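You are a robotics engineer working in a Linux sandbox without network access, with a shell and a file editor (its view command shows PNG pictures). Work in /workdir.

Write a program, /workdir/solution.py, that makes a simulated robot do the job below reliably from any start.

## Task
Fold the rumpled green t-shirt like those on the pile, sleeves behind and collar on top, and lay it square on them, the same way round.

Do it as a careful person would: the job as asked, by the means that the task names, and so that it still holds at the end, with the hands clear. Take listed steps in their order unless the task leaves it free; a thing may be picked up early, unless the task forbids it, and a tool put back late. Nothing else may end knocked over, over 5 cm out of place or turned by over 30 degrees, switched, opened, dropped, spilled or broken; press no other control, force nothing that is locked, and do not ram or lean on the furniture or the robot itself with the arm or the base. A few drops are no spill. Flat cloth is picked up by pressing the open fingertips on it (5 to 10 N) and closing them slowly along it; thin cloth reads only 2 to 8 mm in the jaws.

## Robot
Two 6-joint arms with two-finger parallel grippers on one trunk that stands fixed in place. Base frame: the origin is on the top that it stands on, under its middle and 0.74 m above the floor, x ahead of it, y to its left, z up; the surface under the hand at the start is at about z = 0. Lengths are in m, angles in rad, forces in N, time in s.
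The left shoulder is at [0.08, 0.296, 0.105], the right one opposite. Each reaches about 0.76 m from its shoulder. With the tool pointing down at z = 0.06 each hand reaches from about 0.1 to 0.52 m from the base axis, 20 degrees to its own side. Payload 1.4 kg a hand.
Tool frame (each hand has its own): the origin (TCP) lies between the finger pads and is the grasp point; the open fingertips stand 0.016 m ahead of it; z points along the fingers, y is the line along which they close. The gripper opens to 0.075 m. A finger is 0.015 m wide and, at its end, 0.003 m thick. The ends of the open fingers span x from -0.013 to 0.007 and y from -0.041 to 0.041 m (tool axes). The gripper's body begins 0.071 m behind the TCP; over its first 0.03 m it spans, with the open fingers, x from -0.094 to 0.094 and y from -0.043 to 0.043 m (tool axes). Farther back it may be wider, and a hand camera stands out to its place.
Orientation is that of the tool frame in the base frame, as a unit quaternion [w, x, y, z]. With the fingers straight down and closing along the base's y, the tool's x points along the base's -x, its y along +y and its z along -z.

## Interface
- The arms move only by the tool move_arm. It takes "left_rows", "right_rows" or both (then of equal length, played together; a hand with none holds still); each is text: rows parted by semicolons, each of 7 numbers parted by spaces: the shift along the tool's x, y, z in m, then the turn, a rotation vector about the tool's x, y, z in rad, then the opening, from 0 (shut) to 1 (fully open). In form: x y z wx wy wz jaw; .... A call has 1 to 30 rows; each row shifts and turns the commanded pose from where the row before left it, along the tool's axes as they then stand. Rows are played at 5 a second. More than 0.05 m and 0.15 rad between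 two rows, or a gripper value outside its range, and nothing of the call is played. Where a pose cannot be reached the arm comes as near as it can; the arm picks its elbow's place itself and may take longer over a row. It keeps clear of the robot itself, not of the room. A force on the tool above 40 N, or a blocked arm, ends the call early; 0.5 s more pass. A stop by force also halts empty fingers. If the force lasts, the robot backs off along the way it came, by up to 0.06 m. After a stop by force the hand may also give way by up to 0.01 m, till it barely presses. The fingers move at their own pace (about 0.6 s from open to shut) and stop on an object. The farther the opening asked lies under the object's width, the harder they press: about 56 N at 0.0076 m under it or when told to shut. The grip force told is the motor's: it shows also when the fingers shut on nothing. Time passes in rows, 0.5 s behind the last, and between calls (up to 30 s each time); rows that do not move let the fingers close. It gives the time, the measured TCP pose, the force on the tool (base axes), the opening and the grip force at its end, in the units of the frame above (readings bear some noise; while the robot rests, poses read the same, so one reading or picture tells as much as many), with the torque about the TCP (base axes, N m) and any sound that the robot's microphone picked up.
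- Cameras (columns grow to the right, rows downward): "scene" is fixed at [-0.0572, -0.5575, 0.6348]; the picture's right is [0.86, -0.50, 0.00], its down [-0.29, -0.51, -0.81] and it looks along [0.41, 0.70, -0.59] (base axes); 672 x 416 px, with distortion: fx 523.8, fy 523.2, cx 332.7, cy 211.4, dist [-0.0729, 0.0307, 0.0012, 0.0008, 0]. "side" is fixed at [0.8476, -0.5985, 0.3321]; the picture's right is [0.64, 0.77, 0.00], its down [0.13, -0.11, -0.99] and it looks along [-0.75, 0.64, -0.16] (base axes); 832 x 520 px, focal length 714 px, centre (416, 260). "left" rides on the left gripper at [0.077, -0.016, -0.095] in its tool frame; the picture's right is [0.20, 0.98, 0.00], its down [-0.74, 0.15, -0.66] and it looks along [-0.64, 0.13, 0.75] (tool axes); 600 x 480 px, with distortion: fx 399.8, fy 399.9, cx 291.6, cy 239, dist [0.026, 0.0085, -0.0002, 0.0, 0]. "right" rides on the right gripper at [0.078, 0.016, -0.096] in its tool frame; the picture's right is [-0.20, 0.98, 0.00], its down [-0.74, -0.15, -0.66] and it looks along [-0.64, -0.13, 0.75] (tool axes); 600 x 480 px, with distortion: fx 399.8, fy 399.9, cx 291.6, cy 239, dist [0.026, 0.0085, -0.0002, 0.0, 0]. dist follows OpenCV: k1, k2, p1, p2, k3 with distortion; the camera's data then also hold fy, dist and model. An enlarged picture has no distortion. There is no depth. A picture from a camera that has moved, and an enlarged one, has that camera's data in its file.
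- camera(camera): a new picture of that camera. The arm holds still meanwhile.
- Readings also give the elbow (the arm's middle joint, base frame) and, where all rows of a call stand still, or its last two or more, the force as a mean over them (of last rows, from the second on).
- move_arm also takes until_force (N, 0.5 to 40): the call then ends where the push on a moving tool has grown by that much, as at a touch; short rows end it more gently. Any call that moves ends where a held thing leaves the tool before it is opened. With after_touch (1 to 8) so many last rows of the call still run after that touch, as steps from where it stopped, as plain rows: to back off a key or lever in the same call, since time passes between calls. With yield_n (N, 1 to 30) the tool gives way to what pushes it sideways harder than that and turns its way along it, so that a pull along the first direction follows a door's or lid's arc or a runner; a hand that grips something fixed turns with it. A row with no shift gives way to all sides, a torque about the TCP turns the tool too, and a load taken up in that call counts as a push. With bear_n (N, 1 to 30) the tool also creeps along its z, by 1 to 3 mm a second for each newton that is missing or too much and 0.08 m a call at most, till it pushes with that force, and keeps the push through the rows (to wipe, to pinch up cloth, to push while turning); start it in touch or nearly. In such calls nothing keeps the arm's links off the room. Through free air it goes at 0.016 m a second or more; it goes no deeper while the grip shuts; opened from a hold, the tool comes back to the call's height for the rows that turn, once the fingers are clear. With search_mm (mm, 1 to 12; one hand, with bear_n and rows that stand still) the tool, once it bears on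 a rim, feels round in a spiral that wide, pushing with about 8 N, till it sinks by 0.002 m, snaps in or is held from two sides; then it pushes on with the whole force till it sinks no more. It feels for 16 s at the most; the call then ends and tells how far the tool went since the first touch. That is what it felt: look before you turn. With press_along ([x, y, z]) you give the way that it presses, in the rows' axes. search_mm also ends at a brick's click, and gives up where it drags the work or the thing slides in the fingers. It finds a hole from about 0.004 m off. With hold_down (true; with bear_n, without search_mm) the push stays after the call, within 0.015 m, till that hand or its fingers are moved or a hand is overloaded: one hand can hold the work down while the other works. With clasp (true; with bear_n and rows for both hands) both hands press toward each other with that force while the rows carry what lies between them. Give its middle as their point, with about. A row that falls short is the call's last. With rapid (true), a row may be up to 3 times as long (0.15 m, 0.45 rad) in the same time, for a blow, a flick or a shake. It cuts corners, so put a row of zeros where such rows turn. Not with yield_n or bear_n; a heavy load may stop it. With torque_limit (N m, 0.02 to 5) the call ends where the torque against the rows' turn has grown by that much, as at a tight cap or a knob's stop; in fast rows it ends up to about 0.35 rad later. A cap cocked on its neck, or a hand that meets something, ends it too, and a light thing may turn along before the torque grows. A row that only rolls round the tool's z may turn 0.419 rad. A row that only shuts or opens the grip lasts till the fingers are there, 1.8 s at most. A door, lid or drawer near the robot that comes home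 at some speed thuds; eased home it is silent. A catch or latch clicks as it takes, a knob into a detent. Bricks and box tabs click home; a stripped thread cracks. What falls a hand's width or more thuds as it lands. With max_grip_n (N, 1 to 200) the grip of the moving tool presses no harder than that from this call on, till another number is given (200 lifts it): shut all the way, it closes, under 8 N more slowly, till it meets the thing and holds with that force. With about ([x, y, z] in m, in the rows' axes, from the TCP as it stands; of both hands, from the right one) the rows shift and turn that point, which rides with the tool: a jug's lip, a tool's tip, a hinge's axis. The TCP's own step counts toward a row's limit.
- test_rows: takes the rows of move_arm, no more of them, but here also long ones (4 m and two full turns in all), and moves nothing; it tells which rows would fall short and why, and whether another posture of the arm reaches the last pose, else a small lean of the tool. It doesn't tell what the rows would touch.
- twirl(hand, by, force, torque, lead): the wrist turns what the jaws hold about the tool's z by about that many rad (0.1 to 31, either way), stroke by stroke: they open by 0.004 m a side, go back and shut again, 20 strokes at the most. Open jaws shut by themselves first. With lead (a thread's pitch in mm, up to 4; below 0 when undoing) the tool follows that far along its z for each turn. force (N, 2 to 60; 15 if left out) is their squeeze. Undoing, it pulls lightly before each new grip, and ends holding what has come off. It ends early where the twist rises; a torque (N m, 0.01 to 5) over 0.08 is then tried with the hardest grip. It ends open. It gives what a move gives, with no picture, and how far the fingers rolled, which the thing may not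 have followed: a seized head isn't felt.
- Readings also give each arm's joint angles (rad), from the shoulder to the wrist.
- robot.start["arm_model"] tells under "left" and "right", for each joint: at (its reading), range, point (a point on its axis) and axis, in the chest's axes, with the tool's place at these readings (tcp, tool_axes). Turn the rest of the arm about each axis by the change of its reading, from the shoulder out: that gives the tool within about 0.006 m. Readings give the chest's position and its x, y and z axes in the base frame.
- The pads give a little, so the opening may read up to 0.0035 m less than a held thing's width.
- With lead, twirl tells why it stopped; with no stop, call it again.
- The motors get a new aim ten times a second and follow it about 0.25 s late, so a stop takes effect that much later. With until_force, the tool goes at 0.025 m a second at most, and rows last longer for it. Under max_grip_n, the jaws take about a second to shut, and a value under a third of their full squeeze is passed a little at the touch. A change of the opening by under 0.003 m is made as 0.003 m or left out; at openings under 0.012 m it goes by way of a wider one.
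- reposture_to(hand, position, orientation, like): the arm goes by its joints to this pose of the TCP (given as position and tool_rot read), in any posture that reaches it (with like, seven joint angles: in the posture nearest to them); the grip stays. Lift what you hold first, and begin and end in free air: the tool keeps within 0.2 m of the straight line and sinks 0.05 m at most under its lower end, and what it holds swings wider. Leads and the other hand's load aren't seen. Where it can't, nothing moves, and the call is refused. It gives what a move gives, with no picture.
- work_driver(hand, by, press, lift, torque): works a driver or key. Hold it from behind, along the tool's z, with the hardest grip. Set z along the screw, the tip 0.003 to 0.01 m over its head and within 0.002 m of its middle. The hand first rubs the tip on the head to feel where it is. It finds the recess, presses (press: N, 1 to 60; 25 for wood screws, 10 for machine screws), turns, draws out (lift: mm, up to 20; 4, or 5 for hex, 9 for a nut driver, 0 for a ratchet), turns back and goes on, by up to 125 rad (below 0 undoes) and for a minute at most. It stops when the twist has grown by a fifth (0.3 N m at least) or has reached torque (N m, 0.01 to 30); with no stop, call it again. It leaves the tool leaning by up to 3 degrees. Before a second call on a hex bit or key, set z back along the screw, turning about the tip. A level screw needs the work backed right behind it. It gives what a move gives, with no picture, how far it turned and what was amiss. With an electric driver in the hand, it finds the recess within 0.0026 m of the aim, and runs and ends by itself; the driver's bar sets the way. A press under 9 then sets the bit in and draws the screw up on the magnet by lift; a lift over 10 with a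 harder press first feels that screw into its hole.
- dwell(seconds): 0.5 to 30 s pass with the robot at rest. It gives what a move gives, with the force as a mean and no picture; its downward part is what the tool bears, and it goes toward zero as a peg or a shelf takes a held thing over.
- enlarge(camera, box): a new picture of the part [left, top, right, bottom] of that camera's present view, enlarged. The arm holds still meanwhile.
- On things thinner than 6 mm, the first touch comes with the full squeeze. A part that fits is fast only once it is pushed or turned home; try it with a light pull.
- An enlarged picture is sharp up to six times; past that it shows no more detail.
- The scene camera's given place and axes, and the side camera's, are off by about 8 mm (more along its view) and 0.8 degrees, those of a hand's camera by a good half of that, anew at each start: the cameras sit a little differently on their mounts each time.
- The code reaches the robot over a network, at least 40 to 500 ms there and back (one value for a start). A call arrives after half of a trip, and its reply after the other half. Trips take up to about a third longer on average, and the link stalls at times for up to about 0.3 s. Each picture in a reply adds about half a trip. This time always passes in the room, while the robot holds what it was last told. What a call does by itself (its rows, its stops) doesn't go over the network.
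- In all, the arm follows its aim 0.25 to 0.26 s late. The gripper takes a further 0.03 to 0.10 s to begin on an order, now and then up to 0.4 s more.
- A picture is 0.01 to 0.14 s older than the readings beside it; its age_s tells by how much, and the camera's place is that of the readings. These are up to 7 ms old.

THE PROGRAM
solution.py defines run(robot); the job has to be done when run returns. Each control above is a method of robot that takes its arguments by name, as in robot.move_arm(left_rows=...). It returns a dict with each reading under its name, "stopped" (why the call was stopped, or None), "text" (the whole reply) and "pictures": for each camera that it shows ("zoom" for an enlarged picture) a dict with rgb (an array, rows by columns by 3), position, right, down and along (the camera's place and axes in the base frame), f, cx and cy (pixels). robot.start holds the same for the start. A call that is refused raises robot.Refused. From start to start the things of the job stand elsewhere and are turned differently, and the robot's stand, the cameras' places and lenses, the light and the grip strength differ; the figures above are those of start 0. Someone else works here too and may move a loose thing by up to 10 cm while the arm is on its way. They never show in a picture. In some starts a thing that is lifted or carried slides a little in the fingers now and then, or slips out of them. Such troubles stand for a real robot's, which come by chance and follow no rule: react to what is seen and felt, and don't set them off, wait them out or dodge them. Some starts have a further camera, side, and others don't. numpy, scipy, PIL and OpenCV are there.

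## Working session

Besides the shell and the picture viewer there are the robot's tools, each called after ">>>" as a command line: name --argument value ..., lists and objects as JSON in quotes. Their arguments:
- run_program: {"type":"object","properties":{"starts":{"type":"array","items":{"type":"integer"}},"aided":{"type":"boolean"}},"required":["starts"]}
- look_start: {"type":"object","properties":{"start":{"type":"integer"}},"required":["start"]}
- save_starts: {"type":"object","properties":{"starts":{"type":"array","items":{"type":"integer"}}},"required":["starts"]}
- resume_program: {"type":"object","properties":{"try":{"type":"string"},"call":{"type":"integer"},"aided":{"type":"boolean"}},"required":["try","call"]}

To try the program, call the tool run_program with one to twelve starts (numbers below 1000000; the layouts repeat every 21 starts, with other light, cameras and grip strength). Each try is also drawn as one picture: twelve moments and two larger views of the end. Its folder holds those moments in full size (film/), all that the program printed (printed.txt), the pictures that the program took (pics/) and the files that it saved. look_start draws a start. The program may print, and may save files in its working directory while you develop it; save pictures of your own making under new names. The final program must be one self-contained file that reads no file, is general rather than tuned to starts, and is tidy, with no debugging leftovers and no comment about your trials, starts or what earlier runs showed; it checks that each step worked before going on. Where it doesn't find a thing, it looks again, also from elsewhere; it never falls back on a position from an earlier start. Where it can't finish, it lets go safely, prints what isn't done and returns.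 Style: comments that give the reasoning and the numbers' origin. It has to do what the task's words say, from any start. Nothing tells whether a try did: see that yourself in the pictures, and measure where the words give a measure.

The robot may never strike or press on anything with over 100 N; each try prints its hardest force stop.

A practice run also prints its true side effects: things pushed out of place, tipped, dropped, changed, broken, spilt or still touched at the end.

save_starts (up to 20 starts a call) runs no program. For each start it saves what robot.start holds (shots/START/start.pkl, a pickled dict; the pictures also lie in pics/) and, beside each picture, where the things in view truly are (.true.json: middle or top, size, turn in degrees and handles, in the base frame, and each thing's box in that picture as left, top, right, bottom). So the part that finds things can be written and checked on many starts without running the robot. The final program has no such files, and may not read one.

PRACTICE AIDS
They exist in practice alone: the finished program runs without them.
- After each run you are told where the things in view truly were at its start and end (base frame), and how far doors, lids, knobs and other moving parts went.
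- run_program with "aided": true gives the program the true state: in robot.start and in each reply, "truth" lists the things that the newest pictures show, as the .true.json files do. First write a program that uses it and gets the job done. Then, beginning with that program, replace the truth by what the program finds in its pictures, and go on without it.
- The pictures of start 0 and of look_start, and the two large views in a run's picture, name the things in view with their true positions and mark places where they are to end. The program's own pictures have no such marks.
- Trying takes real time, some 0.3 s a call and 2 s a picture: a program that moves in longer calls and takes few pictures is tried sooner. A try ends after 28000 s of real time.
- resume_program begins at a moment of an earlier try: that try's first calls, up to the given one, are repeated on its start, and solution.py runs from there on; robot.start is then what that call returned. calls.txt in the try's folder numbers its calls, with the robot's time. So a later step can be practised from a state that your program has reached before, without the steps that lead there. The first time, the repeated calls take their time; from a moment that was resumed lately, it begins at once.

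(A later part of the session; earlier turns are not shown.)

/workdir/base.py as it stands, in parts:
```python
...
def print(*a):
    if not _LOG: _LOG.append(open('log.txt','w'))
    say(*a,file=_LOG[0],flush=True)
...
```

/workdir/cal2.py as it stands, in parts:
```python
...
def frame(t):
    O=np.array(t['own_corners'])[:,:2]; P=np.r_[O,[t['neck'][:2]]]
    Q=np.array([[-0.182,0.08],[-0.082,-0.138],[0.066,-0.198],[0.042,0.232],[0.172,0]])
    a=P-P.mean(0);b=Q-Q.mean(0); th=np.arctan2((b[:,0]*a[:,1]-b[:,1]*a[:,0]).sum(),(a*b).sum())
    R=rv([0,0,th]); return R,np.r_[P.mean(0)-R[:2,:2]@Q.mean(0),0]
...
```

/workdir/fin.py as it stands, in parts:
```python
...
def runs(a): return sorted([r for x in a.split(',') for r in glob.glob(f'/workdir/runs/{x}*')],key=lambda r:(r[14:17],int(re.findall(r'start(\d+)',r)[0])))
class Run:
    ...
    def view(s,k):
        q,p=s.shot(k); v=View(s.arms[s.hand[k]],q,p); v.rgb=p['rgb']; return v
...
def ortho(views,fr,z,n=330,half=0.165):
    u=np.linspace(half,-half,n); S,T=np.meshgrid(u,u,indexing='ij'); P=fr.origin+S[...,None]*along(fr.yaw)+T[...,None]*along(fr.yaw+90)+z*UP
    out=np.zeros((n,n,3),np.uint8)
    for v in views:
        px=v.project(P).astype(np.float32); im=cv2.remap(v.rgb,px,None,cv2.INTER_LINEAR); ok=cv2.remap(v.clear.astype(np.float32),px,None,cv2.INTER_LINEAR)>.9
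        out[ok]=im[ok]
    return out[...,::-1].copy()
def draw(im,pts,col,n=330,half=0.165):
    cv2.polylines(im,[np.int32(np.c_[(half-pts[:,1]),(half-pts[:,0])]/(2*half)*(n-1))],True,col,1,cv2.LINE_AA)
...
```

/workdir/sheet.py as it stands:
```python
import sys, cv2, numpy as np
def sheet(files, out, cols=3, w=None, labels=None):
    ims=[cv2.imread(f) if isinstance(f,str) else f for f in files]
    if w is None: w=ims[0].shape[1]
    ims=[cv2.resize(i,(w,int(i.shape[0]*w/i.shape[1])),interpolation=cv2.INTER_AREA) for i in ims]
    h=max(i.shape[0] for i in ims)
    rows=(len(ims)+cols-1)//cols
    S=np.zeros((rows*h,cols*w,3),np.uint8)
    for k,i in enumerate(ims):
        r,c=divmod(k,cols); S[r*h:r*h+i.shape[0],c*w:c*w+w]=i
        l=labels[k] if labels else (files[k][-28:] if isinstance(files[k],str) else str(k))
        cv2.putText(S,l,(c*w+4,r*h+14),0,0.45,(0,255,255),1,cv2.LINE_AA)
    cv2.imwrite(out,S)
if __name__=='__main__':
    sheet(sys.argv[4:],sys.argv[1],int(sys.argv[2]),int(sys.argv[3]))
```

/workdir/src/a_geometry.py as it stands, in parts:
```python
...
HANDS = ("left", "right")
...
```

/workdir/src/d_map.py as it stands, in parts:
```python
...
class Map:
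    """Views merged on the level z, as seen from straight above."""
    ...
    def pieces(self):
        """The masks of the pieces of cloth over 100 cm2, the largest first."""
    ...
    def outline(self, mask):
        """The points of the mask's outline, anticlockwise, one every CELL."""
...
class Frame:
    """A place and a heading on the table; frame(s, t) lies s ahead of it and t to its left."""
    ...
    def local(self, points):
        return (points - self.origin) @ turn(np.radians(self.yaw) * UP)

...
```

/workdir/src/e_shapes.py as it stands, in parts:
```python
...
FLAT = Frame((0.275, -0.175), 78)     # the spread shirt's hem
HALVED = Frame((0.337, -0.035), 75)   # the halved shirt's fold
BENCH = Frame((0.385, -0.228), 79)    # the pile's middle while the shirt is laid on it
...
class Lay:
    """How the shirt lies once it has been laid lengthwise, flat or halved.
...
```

View /workdir/v/c.png

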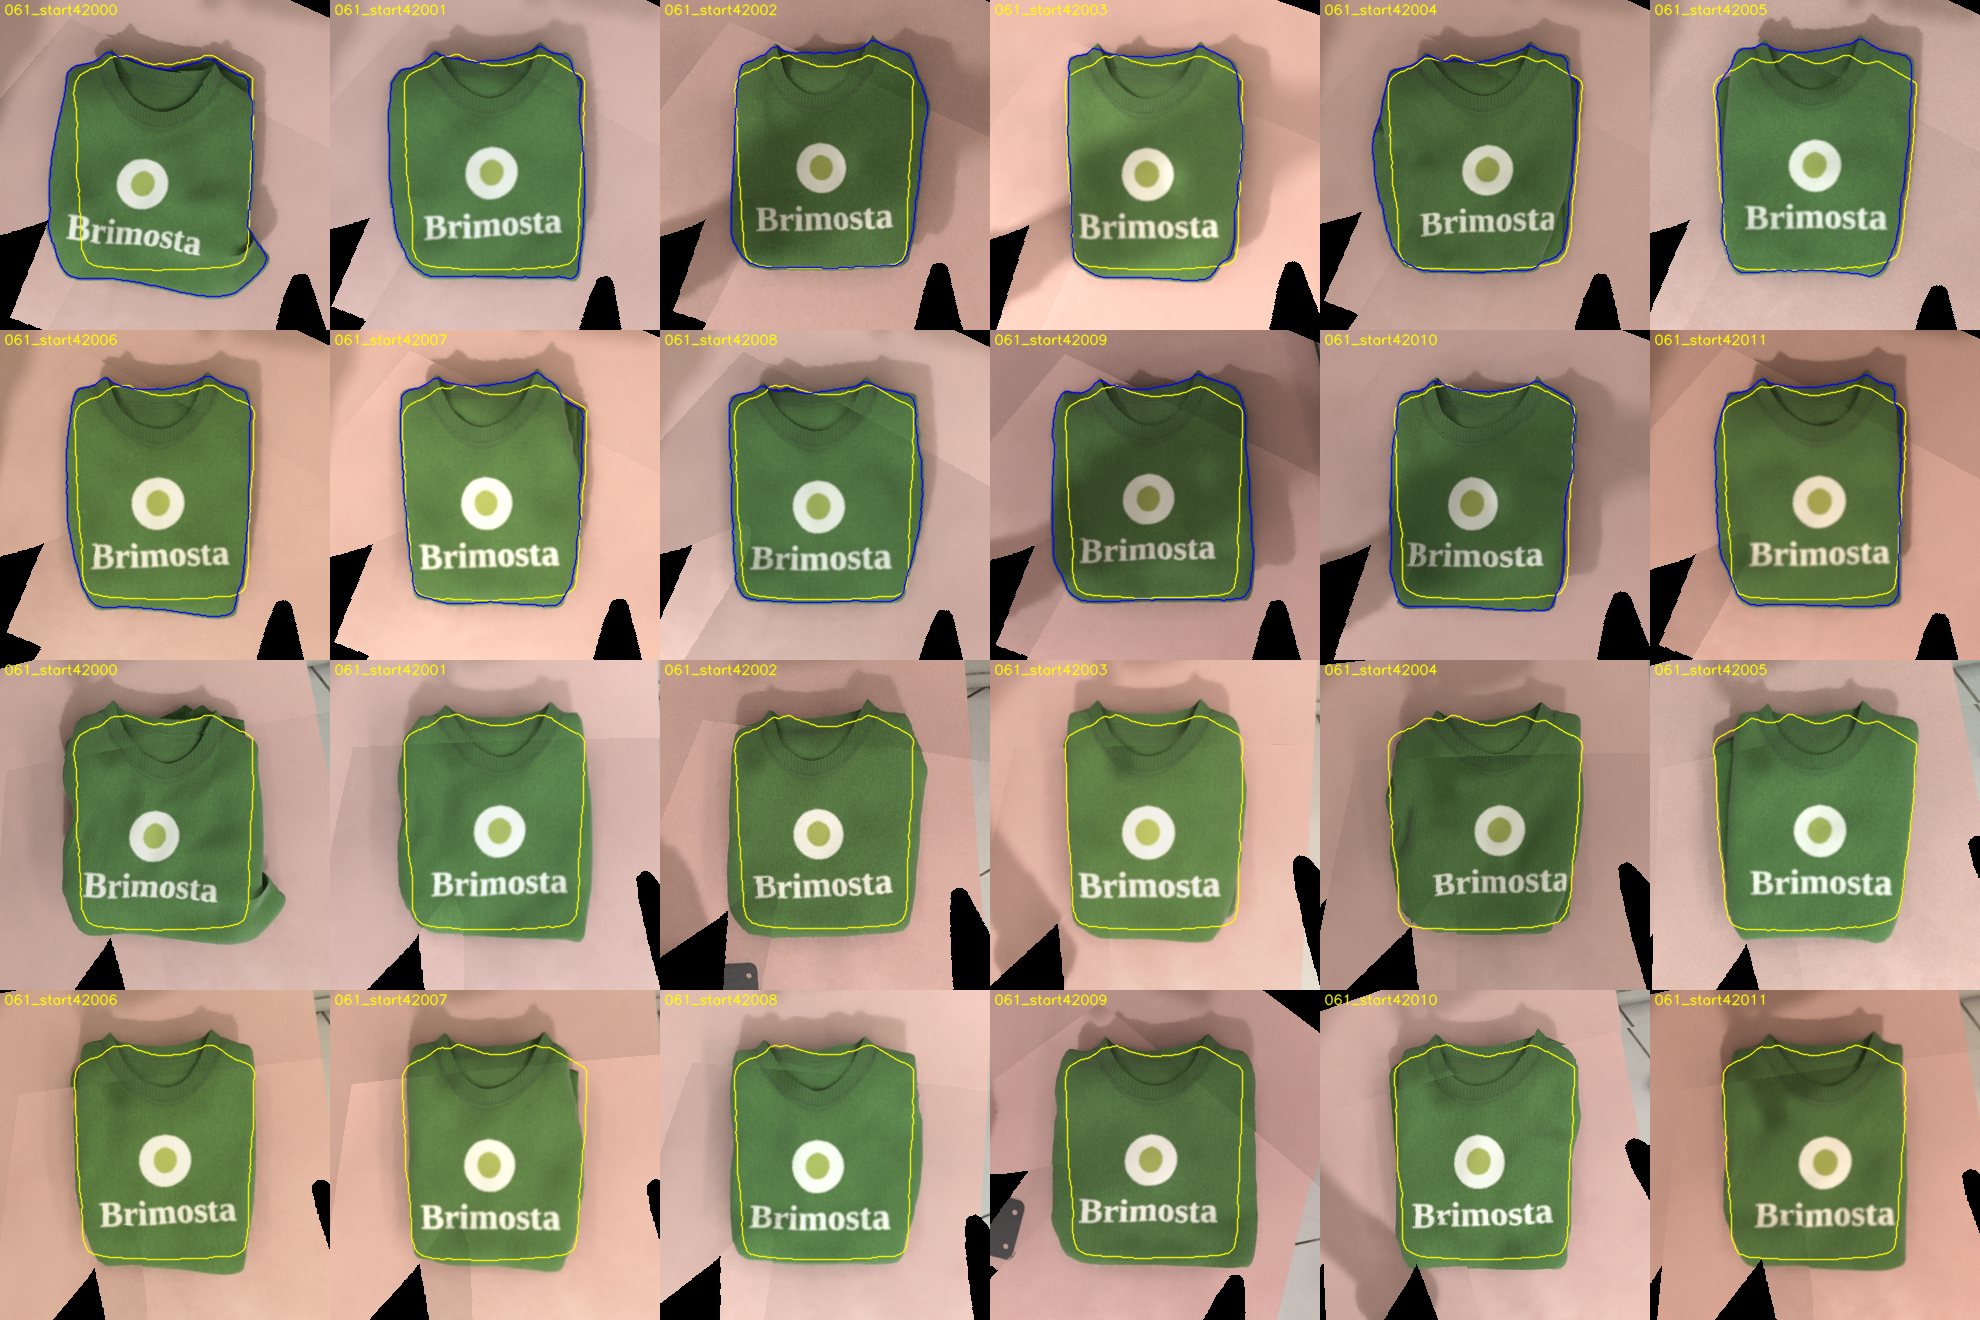

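```bash
cd /workdir && cat > t53.py <<'E'
from fin import *
def one(r):
    R=Run(r); ks=[i for i in range(14,len(R.hand)-3) if R.hand[i:i+4]==['right','right','left','left']]
    out=[]; txt=''
    for k,fr,half in ((ks[0],Frame(FLAT(0.21),FLAT.yaw),0.28),(ks[1],Frame(HALVED(0.11),HALVED.yaw),0.22)):
        v=[R.view(i) for i in range(k,k+4)]; L=Lay(Map(v))
        out.append(ortho(v[::-1],fr,0.003,420,half)); txt+=f"{R.name} {'halved' if L.halved else 'flat'} miss {L.miss*1e3:.1f} len {L.length*1e3:.0f} neck {L.neck*1e3:.0f} chest {np.round(L.chest[:2]*1e3)} yaw {L.frame.yaw:.1f}\n"
    k=max(i for i,h in enumerate(R.hand) if h=='left')
    out+=[ortho([R.view(k-2)],BENCH,0.038,420,0.2),ortho([R.view(k-1)],BENCH,0.038,420,0.2),ortho([R.view(k+2),R.view(k+3)],BENCH,0.053,420,0.2)]
    return out,R.name,txt
o=Pool(2).map(one,[r for r in runs(sys.argv[1]) if r.split('start')[-1] in sys.argv[2].split(',')])
for x in o: print(x[2],end='')
sheet([i for x in o for i in x[0]],'v/a.png',5,390,[x[1] for x in o for _ in range(5)])
E
OMP_NUM_THREADS=1 python t53.py 061 42000,42004,42005
```

```text
061_start42000 flat miss 8.6 len 419 neck -10 chest [275. -11.] yaw 77.3
061_start42000 flat miss 4.8 len 419 neck -20 chest [271. -16.] yaw 80.2
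061_start42004 flat miss 1.1 len 422 neck -18 chest [282. -11.] yaw 79.3
061_start42004 halved miss 5.8 len 223 neck 2 chest [68. -3.] yaw 74.7
061_start42005 flat miss 2.0 len 421 neck -8 chest [275.  -2.] yaw 79.6
061_start42005 halved miss 4.7 len 236 neck 0 chest [76.  1.] yaw 75.0
```

View /workdir/v/a.png

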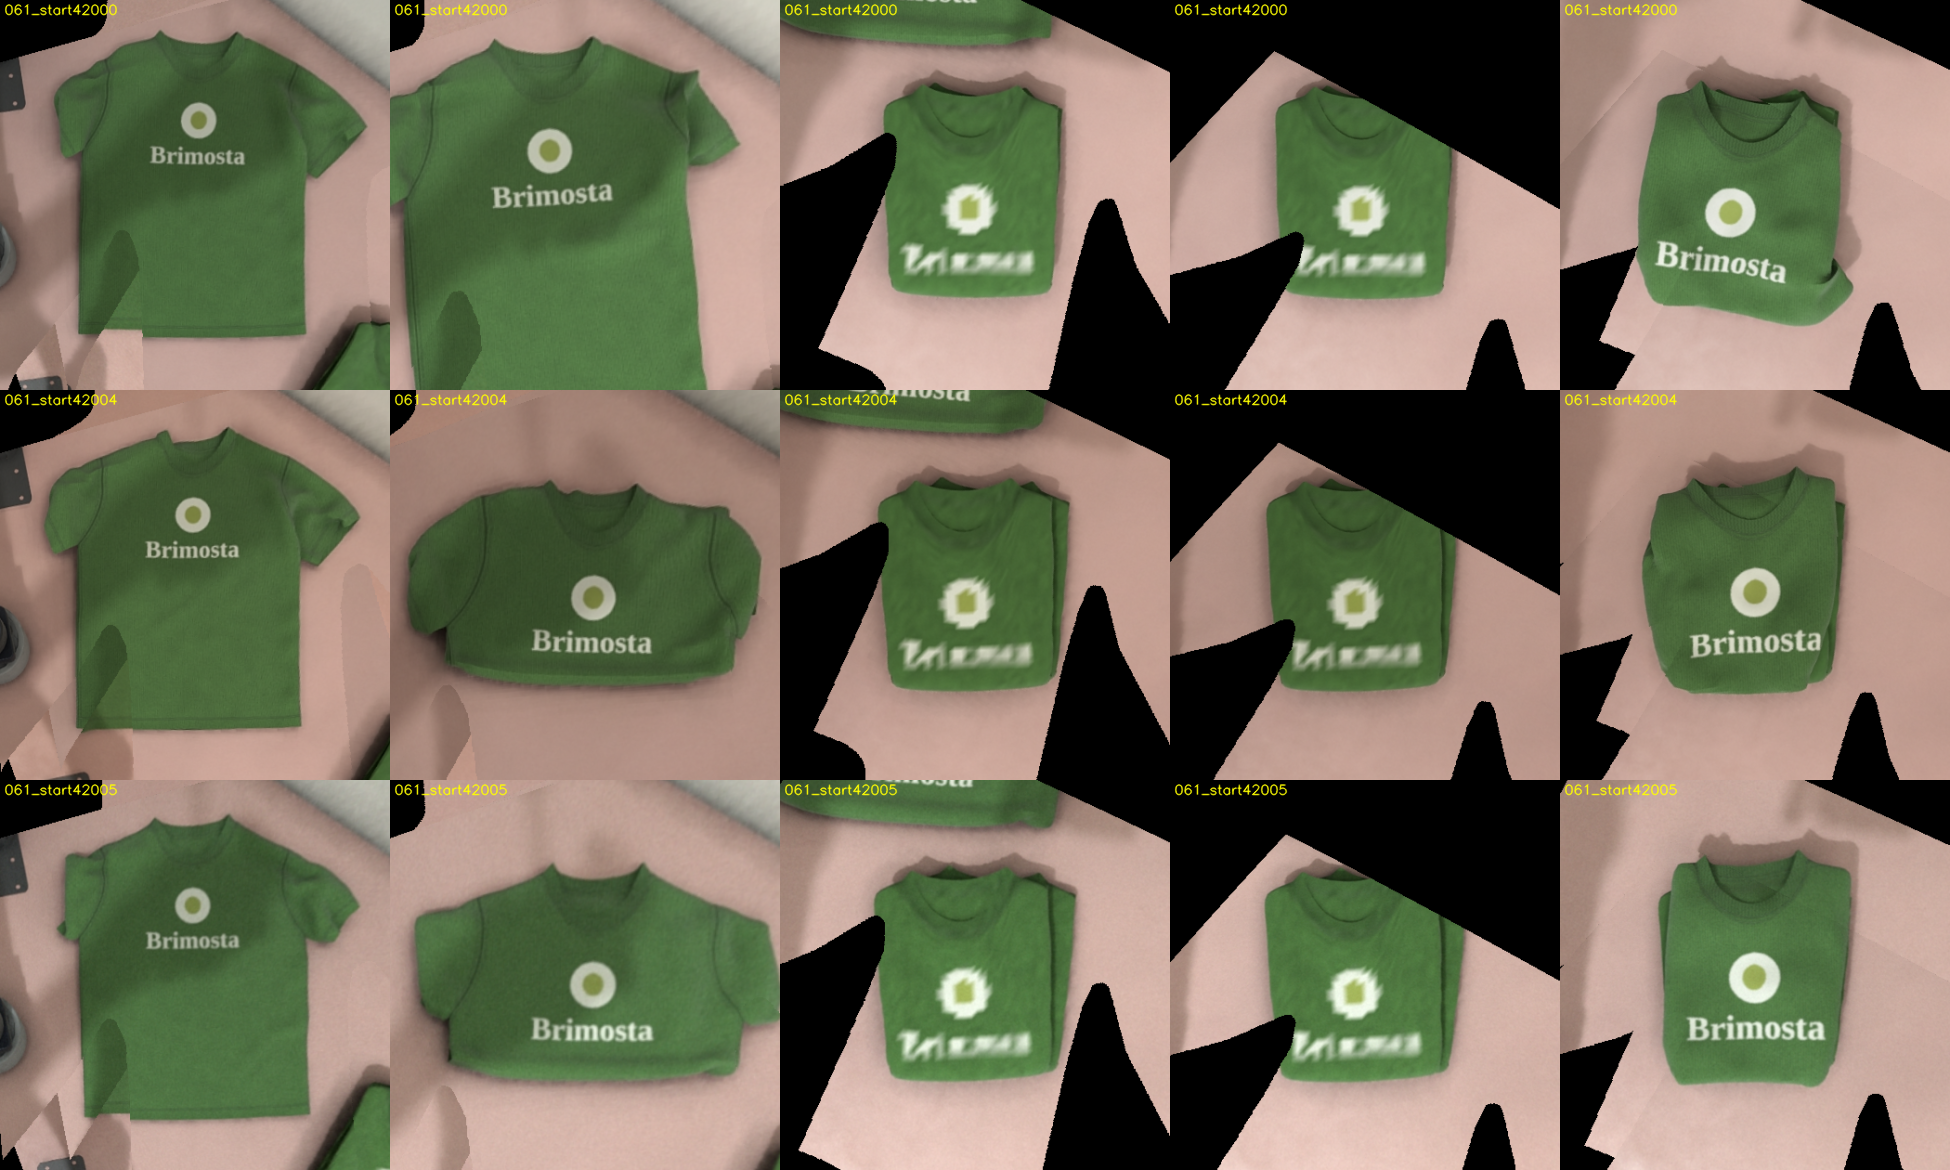

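```bash
cd /workdir && cat > t54.py <<'E'
from fin import *
r=runs('061_start42000')[0]; R=Run(r); ks=[i for i in range(14,len(R.hand)-3) if R.hand[i:i+4]==['right','right','left','left']]
print(ks,[f.split('/')[-1] for f in R.files[14:]])
out=[]
for k in ks:
    v=[R.view(i) for i in range(k,k+4)]; L=Lay(Map(v)); print(f"{'halved' if L.halved else 'flat'} miss {L.miss*1e3:.1f} len {L.length*1e3:.0f} neck {L.neck*1e3:.0f} chest {np.round(L.chest[:2]*1e3)} yaw {L.frame.yaw:.1f}")
    fr,half=(Frame(HALVED(0.11),HALVED.yaw),0.22) if L.halved else (Frame(FLAT(0.21),FLAT.yaw),0.28)
    out.append(ortho(v[::-1],fr,0.003,600,half))
for i in range(ks[-1],ks[-1]+4): out.append(R.view(i).rgb[...,::-1].copy())
k=max(i for i,h in enumerate(R.hand) if h=='left')
out+=[R.view(k).rgb[...,::-1].copy(),R.view(k+1).rgb[...,::-1].copy()]
sheet(out,'v/a.png',3,600,[str(i) for i in range(len(out))])
E
python t54.py
```

```text
[16, 22, 28] ['043_left.json', '044_right.json', '067_right.json', '069_right.json', '071_left.json', '074_left.json', '076_left.json', '077_right.json', '097_right.json', '100_right.json', '102_left.json', '104_left.json', '107_left.json', '108_right.json', '125_right.json', '127_right.json', '130_left.json', '132_left.json', '134_right.json', '136_right.json', '150_right.json', '152_right.json', '164_right.json', '166_right.json', '168_left.json', '169_right.json', '212_right.json', '214_right.json', '235_right.json', '237_right.json']
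flat miss 8.6 len 419 neck -10 chest [275. -11.] yaw 77.3
flat miss 4.8 len 419 neck -20 chest [271. -16.] yaw 80.2
halved miss 5.5 len 234 neck -6 chest [74. -7.] yaw 74.7
```

View /workdir/v/a.png

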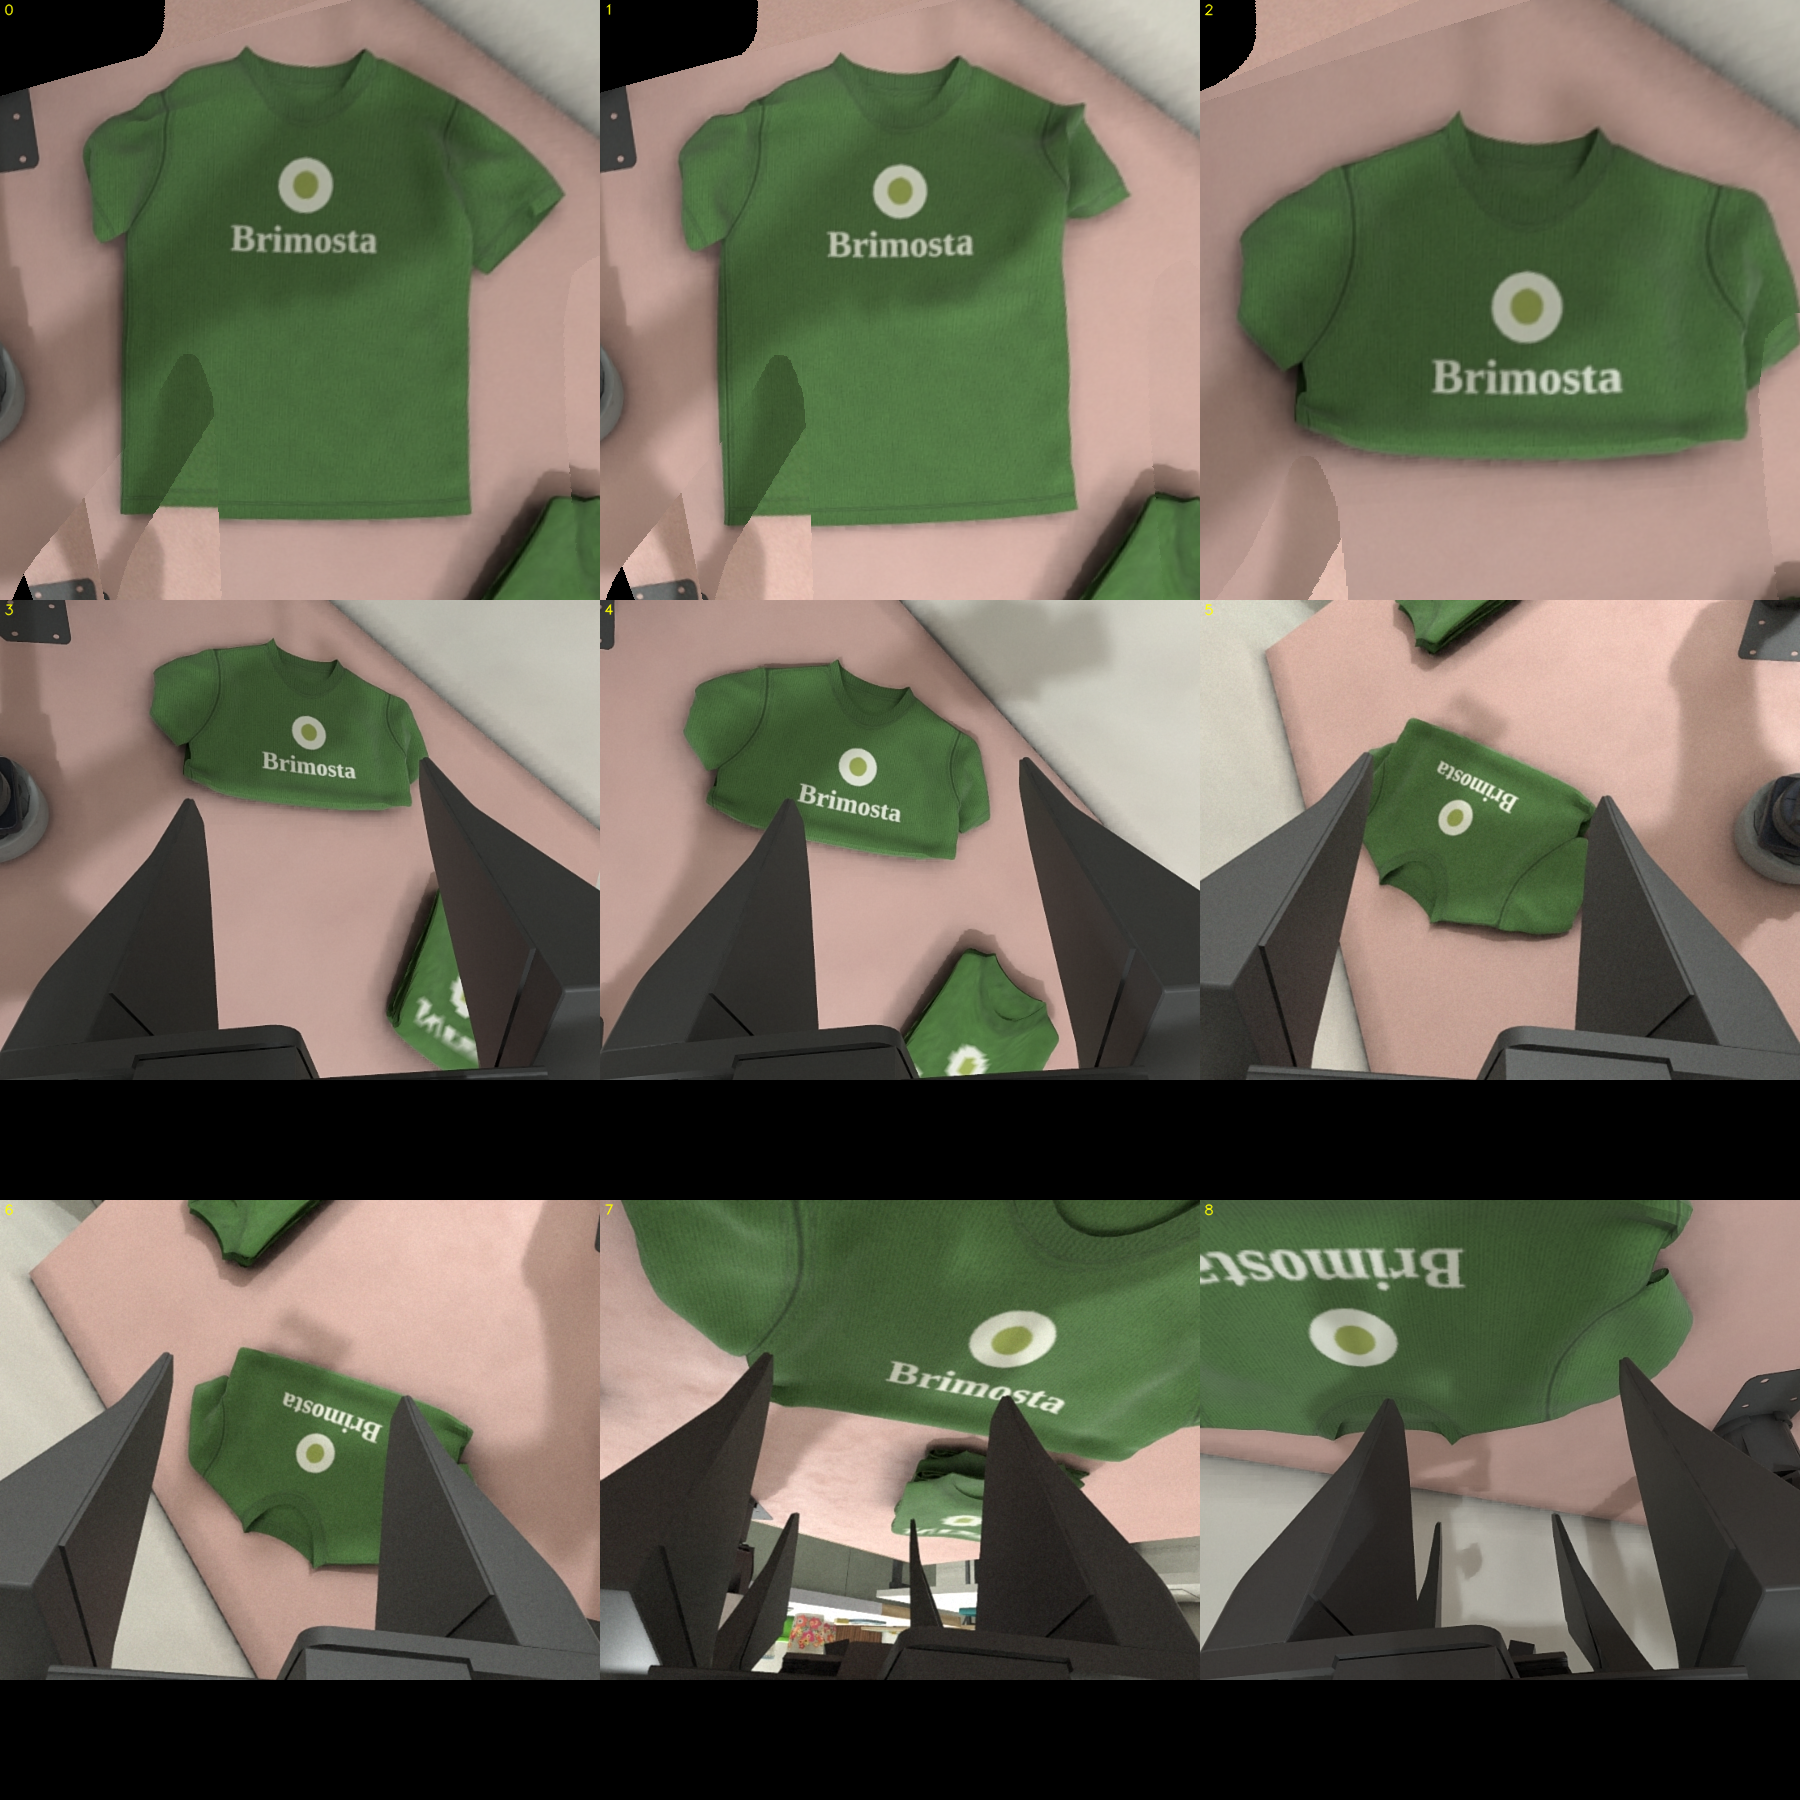

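```bash
cd /workdir && sed -n 168,214p runs/061_start42000/calls.txt | awk '{printf "%s:%s ", $1,$2} END{print ""}'; sed -n 136,175p runs/061_start42001/calls.txt | awk '{printf "%s:%s(%s) ", $1,$2,substr($4,1,1)} END{print ""}'; cat > t55.py <<'E'
from fin import *
r=runs('061_start42000')[0]; R=Run(r); print(np.round(R.conf,2)); 
for h in HANDS: print(h,np.round(np.degrees(R.arms[h].offset),1),np.round(np.degrees(R.arms[h].mount[:3]),1),np.round(R.arms[h].mount[3:]*1e3,1))
out=[]
for k in (16,22,28):
    v=[R.view(i) for i in range(k,k+4)]; sc=Map(v); fr=Frame(FLAT(0.21),FLAT.yaw); im=ortho(v[::-1],fr,0.003,600,.28)
    draw(im,fr.local(sc.outline(sc.pieces()[0])),(0,255,255),600,.28)
    for x,c in zip(v,[(0,0,255),(0,0,255),(255,0,0),(255,0,0)]):
        for p in fr.local(x.outline()[0]): cv2.circle(im,(int((.28-p[1])/.56*599),int((.28-p[0])/.56*599)),1,c,-1)
    out.append(im)
sheet(out,'v/a.png',3,600,['']*3)
E
python t55.py; cat src/dev.py
```

```text
168:313.5 169:320.1 170:326.7 171:333.2 172:339.8 173:346.5 174:347.9 175:348.9 176:352.4 177:352.5 178:353.8 179:353.8 180:354.8 181:355.6 182:358.2 183:361.4 184:362.6 185:364.0 186:365.4 187:366.8 188:367.6 189:368.6 190:369.5 191:370.7 192:371.9 193:373.1 194:374.3 195:375.4 196:376.6 197:378.0 198:381.2 199:381.3 200:382.6 201:382.6 202:383.6 203:384.4 204:387.2 
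136:286.7(m) 137:293.4(m) 138:294.8(m) 139:295.8(m) 140:299.5(m) 141:299.6(c) 142:301.0(m) 143:301.1(c) 144:302.1(m) 145:302.9(m) 146:305.6(m) 147:308.8(m) 148:310.1(m) 149:311.5(m) 150:312.9(m) 151:313.8(m) 152:314.8(m) 153:315.9(m) 154:317.1(m) 155:318.4(m) 156:319.6(m) 157:320.9(m) 158:322.1(m) 159:323.3(m) 160:324.8(m) 161:328.0(m) 162:328.2(c) 163:329.5(m) 164:329.6(c) 165:330.7(m) 166:331.5(m) 167:334.4(m) 
[0.96 0.95 0.86 0.81 0.96 0.97 0.89 0.97 0.94 0.93 0.98 0.94 0.95 0.94]
left [ 3.   1.1 -2.  -2.5  2.5 -0.4] [-0. -0.  0.] [-4.4  2.2  1.8]
right [-2.6  1.4 -1.2  5.3  2.1  0.1] [ 0. -0.  0.] [-1.3 -5.6  1.7]

# ---- development only
import time, pickle, glob, json
say=_print=print; _LOG=[]; READ={}; REDO=False; SPARE=False
def log(*a):
    if not _LOG: _LOG.append(open('log.txt','w'))
    _print(*a,file=_LOG[0],flush=True)
class Spy:
    def __init__(s,r):
        s.r=r; s.start=r.start; s.n=0; s.Refused=r.Refused; s.truth=None; s.tl=''; s.pl=''
    def __getattr__(s,name):
        def f(**kw):
            t=time.time(); L=getattr(s.r,name)(**kw); s.n+=1
            if 'clock' in L:
                hs=[h for h in HANDS if h+'_rows' in kw]; n=kw[hs[0]+'_rows'].count(';')+1 if hs else 0
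                o={k:v for k,v in kw.items() if 'rows' not in k and k!='press_along'}
                log(f"[{s.n}] {time.time()-t:.0f}s t={L['clock']} n={n} {o or ''} {(L['stopped'] or '')[:90]}",*[f"| {h[0]} {(s.H.pose(h)[0]*1e3).round().astype(int) if 0 else (true_tip(s.H,L,h)*1e3).round().astype(int)} F{np.round(L[h+'_wrist_force']).astype(int)} g{L[h+'_finger_gap']*1e3:.1f}/{L[h+'_grasp_force']:.0f}" for h in hs])
                for l in L['text'].split('\n'):
                    if not l.startswith(('left_','right_','chest','clock','stopped')) and 'joints allow' not in l and 'so far' not in l: log('     >>',l[:250])
                e=np.array(L['left_elbow'])
                if e[1]-e[0]>0.45: log('     !! left elbow',e)
            if 'truth' in L:
                T=L['truth']; T=T['things'] if isinstance(T,dict) else T
                for th in T:
                    if th['name']=='green t-shirt': s.truth=th; s.tl=f"c {(np.array(th['corners'])*1e3).round().astype(int).tolist()} own {(np.array(th['own_corners'])*1e3).round().astype(int).tolist()} neck {(np.array(th['neck'])*1e3).round().astype(int).tolist()} open {th['lies_open']} top {th['top_z']} mid {(np.array(th['centre'])*1e3).round().astype(int).tolist()}"
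                ps=[t for t in T if t['name'].startswith('folded')]
                if ps: s.both={int(t['centre'][2]>0.02):[round(t['centre'][0]*1e3),round(t['centre'][1]*1e3),round(t['yaw']+90)] for t in ps}
                if ps: t=max(ps,key=lambda t:t['centre'][2]); s.pl=f" pile {[round(t['centre'][0]*1e3),round(t['centre'][1]*1e3),t['yaw']]}" if t['centre'][2]>0.02 else s.pl
            return L
        return f
def true_tip(H,L,h):
    p,R=H.arms[h].pose(np.array(L[h+'_joint angles'])[Arm.MOVING]+H.arms[h].offset); return p+TIP*R[:,2]
def snap(H,cams,tag):
    for c in cams.split():
        if c=='side' and 'side' not in H.robot.start.get('pictures',{}): continue
        p=H.robot.camera(camera=c)['pictures'][c]; cv2.imwrite(f'p_{H.robot.n:03d}_{c}_{tag}.jpg',p['rgb'][...,::-1])
    log('   ',tag,H.robot.tl+H.robot.pl)
def draw(H,m,tag,marks=(),lines=()):
    im=np.ascontiguousarray(m.rgb[...,::-1]); k=2; im=cv2.resize(im,None,fx=k,fy=k,interpolation=cv2.INTER_CUBIC)
    px=lambda p:(int(((p[1]-MAP_Y[0])/CELL+0.5)*k),int(((p[0]-MAP_X[0])/CELL+0.5)*k))
    for x in np.arange(0,0.8,0.1):
        for y in np.arange(-0.7,0.51,0.1): cv2.circle(im,px((x,y)),1,(255,255,0),-1)
    for p in marks: cv2.circle(im,px(p),4,(0,0,255),-1)
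    for l in lines: cv2.polylines(im,[np.array([px(p) for p in l])],False,(0,255,255),1,cv2.LINE_AA)
    cv2.imwrite(f'm_{H.robot.n:03d}_{tag}.jpg',im[::-1,::-1]); log('   ',tag,H.robot.tl+H.robot.pl)
def which_start(robot):
    p=robot.start['pictures']['scene']['position']
    for f in glob.glob('/workdir/shots/*/pics/000_scene.json'):
        if np.abs(np.array(json.load(open(f))['position'])-p).max()<1e-3: return int(f.split('/')[3])
    return -1

def save_state(J,**kw):
    H=J.hands; kw={k:(('F',v.origin,v.yaw) if isinstance(v,Frame) else v) for k,v in kw.items()}
    pickle.dump(dict(arms={h:a.__dict__ for h,a in H.arms.items()},aimed=H.aimed,jaw=H.jaw,now={k:v for k,v in H.now.items() if k not in('pictures','truth')},kw=kw),open(f'state_{H.robot.n}.pkl','wb')); log('state',H.robot.n)
def load_state(robot,f):
    D=pickle.load(open(f,'rb')); robot=Spy(robot); robot.start=pickle.load(open('/workdir/shots/2/start.pkl','rb')); J=Job(robot); H=robot.H=J.hands
    for h in HANDS: H.arms[h].__dict__.update(D['arms'][h])
    H.aimed,H.jaw,H.now=D['aimed'],D['jaw'],D['now']
    return J,{k:(Frame(*v[1:]) if isinstance(v,tuple) and isinstance(v[0],str) else v) for k,v in D['kw'].items()}
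def resume_state(robot):
    """find the saved state that fits robot.start (a hand picture or readings) and the variant for it"""
    best=None
    for f in glob.glob('/workdir/runs/*/state_*.pkl'):
        n=pickle.load(open(f,'rb'))['now']
        if 'left_position' in robot.start: d=sum(np.abs(np.array(n[h+'_position'])-robot.start[h+'_position']).sum() for h in HANDS)
        else:
            h,p=next(iter(robot.start['pictures'].items())); w,x,y,z=n[h+'_tool_rot']
            d=np.linalg.norm(np.array(n[h+'_position'])+Rotation.from_quat([x,y,z,w]).apply([.0775,-.016*SIDE[h],-.0955])-p['position'])
        if best is None or d<best[0]: best=(d,f)
    J,kw=load_state(robot,best[1]); key=best[1].split('/')[3]
    V=json.load(open('/workdir/variants.json')); v={**V.get('all',{}),**V.get(key,{})}
    say(key,round(best[0],4),v)
    return J,kw,v

def box(F,l=0.229,w=0.189): return [F(a*l/2,b*w/2) for a,b in ((1,1),(1,-1),(-1,-1),(-1,1),(1,1))]

def probe(J, tag, F=None):
    H = J.hands
    if not PROBE: return
    snap(H, 'scene side', tag); T = H.robot.truth; F = F or FLAT
    f = lambda p: (F.local(np.array(p)) * 1e3).round().astype(int).tolist()
    say(tag, 'hem', *[f(p) for p in T['own_corners'][:2]], 'neck', f(T['neck']), 'top', T['top_z'], 'tips', *[f(H.pose(h)[0])[::2] for h in HANDS])
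PROBE=False
```

View /workdir/v/a.png

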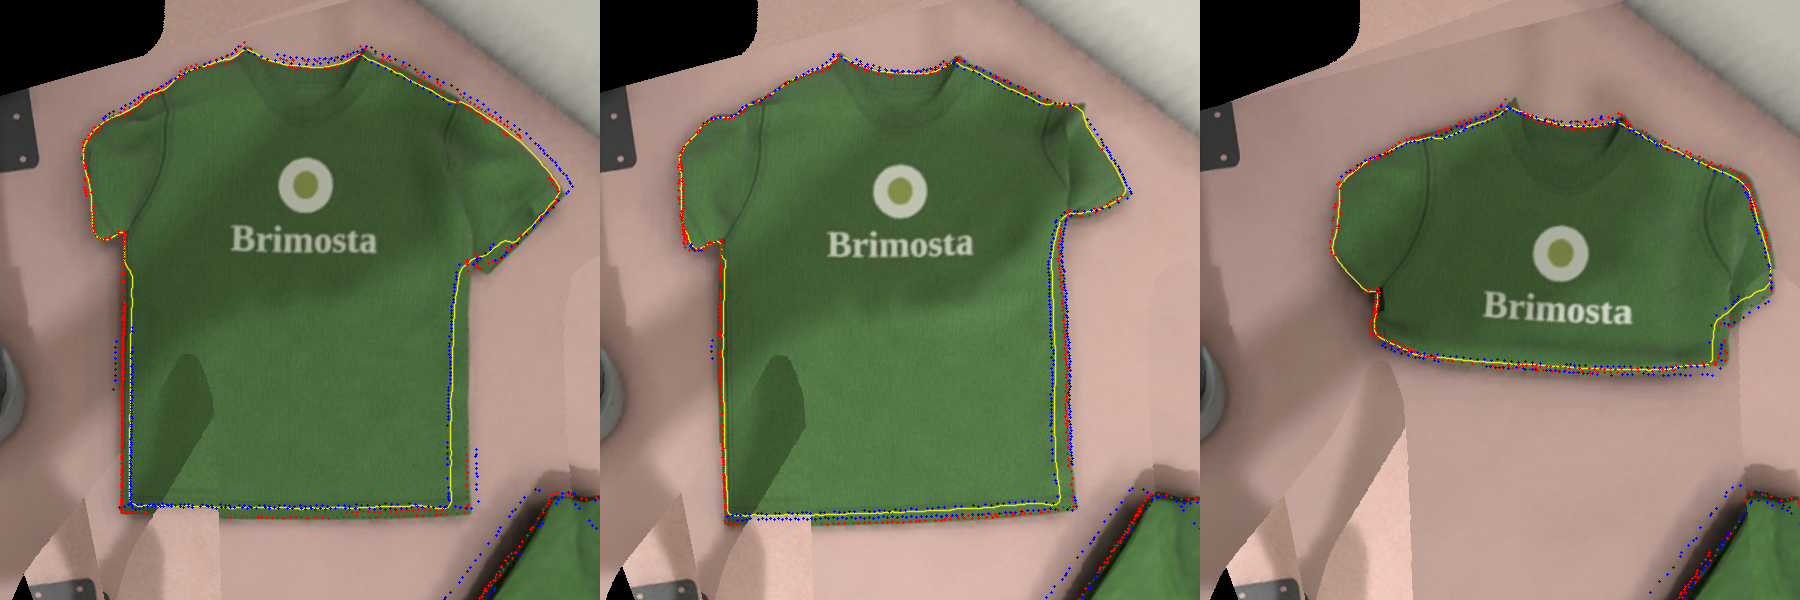

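```bash
cd /workdir && for s in 42000 42001; do awk '{printf "%s:%s%s ", $1,$2,($4=="camera"?"C":"")} END{print "\n"}' <(tail -n +$([ $s = 42000 ] && echo 138 || echo 101) runs/061_start$s/calls.txt | head -42); done; grep -n "#DEV" src/*.py | cut -c1-200
```

```text
138:239.2C 139:245.1 140:245.2C 141:245.4C 142:246.8 143:247.6 144:248.3 145:249.7 146:251.1 147:252.5 148:253.8 149:255.2 150:256.6 151:260.5 152:261.3 153:262.6 154:263.4 155:264.8 156:266.2 157:269.4 158:270.2 159:275.5 160:278.1 161:281.4 162:284.8 163:290.4 164:292.4 165:296.8 166:300.2 167:306.9 168:313.5 169:320.1 170:326.7 171:333.2 172:339.8 173:346.5 174:347.9 175:348.9 176:352.4 177:352.5C 178:353.8 179:353.8C 

101:182.8 102:184.2 103:185.7 104:187.9 105:189.2 106:193.2 107:193.4C 108:194.7 109:194.9C 110:200.9 111:201.0C 112:201.3C 113:202.7 114:203.6 115:204.4 116:205.8 117:207.3 118:208.7 119:210.1 120:211.6 121:215.5 122:216.4 123:221.8 124:224.5 125:228.0 126:231.2 127:236.9 128:238.9 129:243.2 130:246.6 131:253.4 132:260.1 133:266.8 134:273.4 135:280.1 136:286.7 137:293.4 138:294.8 139:295.8 140:299.5 141:299.6C 142:301.0 

src/b_motion.py:144:        READ[self.robot.n + 1] = hand, self.readings(hand); pickle.dump(READ, open('readings.pkl', 'wb')) #DEV
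src/c_vision.py:34:        self.rgb = picture["rgb"] #DEV
src/d_map.py:17:        colour, weights = np.zeros((*x.shape, 3)), np.zeros(x.shape) #DEV
src/d_map.py:28:            colour += cv2.remap(view.rgb, pixels, None, cv2.INTER_LINEAR) * weight[..., None]; weights += weight #DEV
src/d_map.py:29:        self.rgb = (colour / (weights[..., None] + 1e-30)).astype(np.uint8) #DEV
src/d_map.py:67:        log("differs", (gone & near).sum(), (come & near).sum(), ((newer.table | newer.cloth) & near).sum()) #DEV
src/e_push.py:122:        if best: log('plan', round(least, 1), best.facing, best.lean, round(best.length * 1e3), round(best.curve * best.length)) #DEV
src/e_shapes.py:63:        log('lay', frame.origin.round(3), round(frame.yaw, 1), round(self.miss, 4), round(self.length, 3), [reach(self.outline, t).round(3) for t in (.099, .052, 0, -.052, -.099)]) 
src/e_shapes.py:72:    say('flat', round(lay.miss, 4), round(lay.length, 3), lay.chest.round(3)) #DEV
src/e_shapes.py:82:    say('half', round(lay.miss, 4), round(lay.length, 3), round(lay.neck, 3), round(lay.peaks, 4)) #DEV
src/e_shapes.py:95:    log("shoulders", misses, span, heading(points["left"] - points["right"]) - 90) #DEV
src/e_shapes.py:100:    log('print', len(printed)) #DEV
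src/f_job.py:80:                log("cast", h, arm.cast, arm.in_picture.mean()) #DEV
src/f_job.py:83:            log("confirmed", confirmed.round(2)) #DEV
src/f_job.py:133:            log("pile", frame.origin.round(3), round(frame.yaw), round(length, 3), round(width, 3), len(printed)); draw(self.hands, scene, 'pile', [], [box(frame, length, width)]) #DE
src/f_job.py:148:        log("stack", (self.pile.origin[:2] * 1e3).round(), round(frame.yaw), round(length, 3), round(width, 3), self.hands.robot.pl); draw(self.hands, scene, 'stack', [], [box(guess)]
src/f_job.py:173:            log('   pinch miss', {h: ((hands.pose(h)[0] - grips[h][0]) * 1e3).round() for h in empty}) #DEV
src/f_job.py:177:            log("shut", *[hands.now[h + "_finger_gap"] for h in HANDS]) #DEV
src/f_job.py:181:            log('gaps', *[hands.gap(h) for h in HANDS]) #DEV
src/f_job.py:238:        probe(self, 'hang') #DEV
src/f_job.py:279:        if SPARE: grips = dict(spare) #DEV
src/f_job.py:354:        heights = [] #DEV
src/f_job.py:357:            heights.append(round((hands.pose('right')[0][2] - table) * 1e3)) #DEV
src/f_job.py:358:        log('  table', round(table * 1e3), heights) #DEV
src/f_job.py:400:            draw(self.hands, scene, 'spread') #DEV
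src/f_job.py:413:            draw(self.hands, scene, 'halve') #DEV
src/f_job.py:414:            if allowed == 1 and REDO: half_fault(scene); continue #DEV
src/f_job.py:429:            log('fetched', (self.pile.origin[:2] * 1e3).round(), round(self.pile.yaw), self.hands.robot.pl) #DEV
src/f_job.py:437:        log(self.hands.robot.pl) #DEV
src/f_job.py:441:            save_state(self, pile=self.pile, home=self.home) #DEV
src/f_job.py:458:        say('over', *[round(x * 1e3) for x in (s.min(), s.max(), t.min(), t.max())], len(printed), (printed.mean(0) * 1e3).round()) #DEV
src/f_job.py:459:        inspect(self, pile, 'pat') #DEV
src/f_job.py:460:        save_state(self, pile=self.pile, home=self.home) #DEV
src/f_job.py:478:        log('home', (self.home.origin[:2] * 1e3).round(), round(self.home.yaw)); inspect(self, self.pile, 'home') #DEV
src/f_job.py:493:            import traceback; log(traceback.format_exc()) #DEV
```

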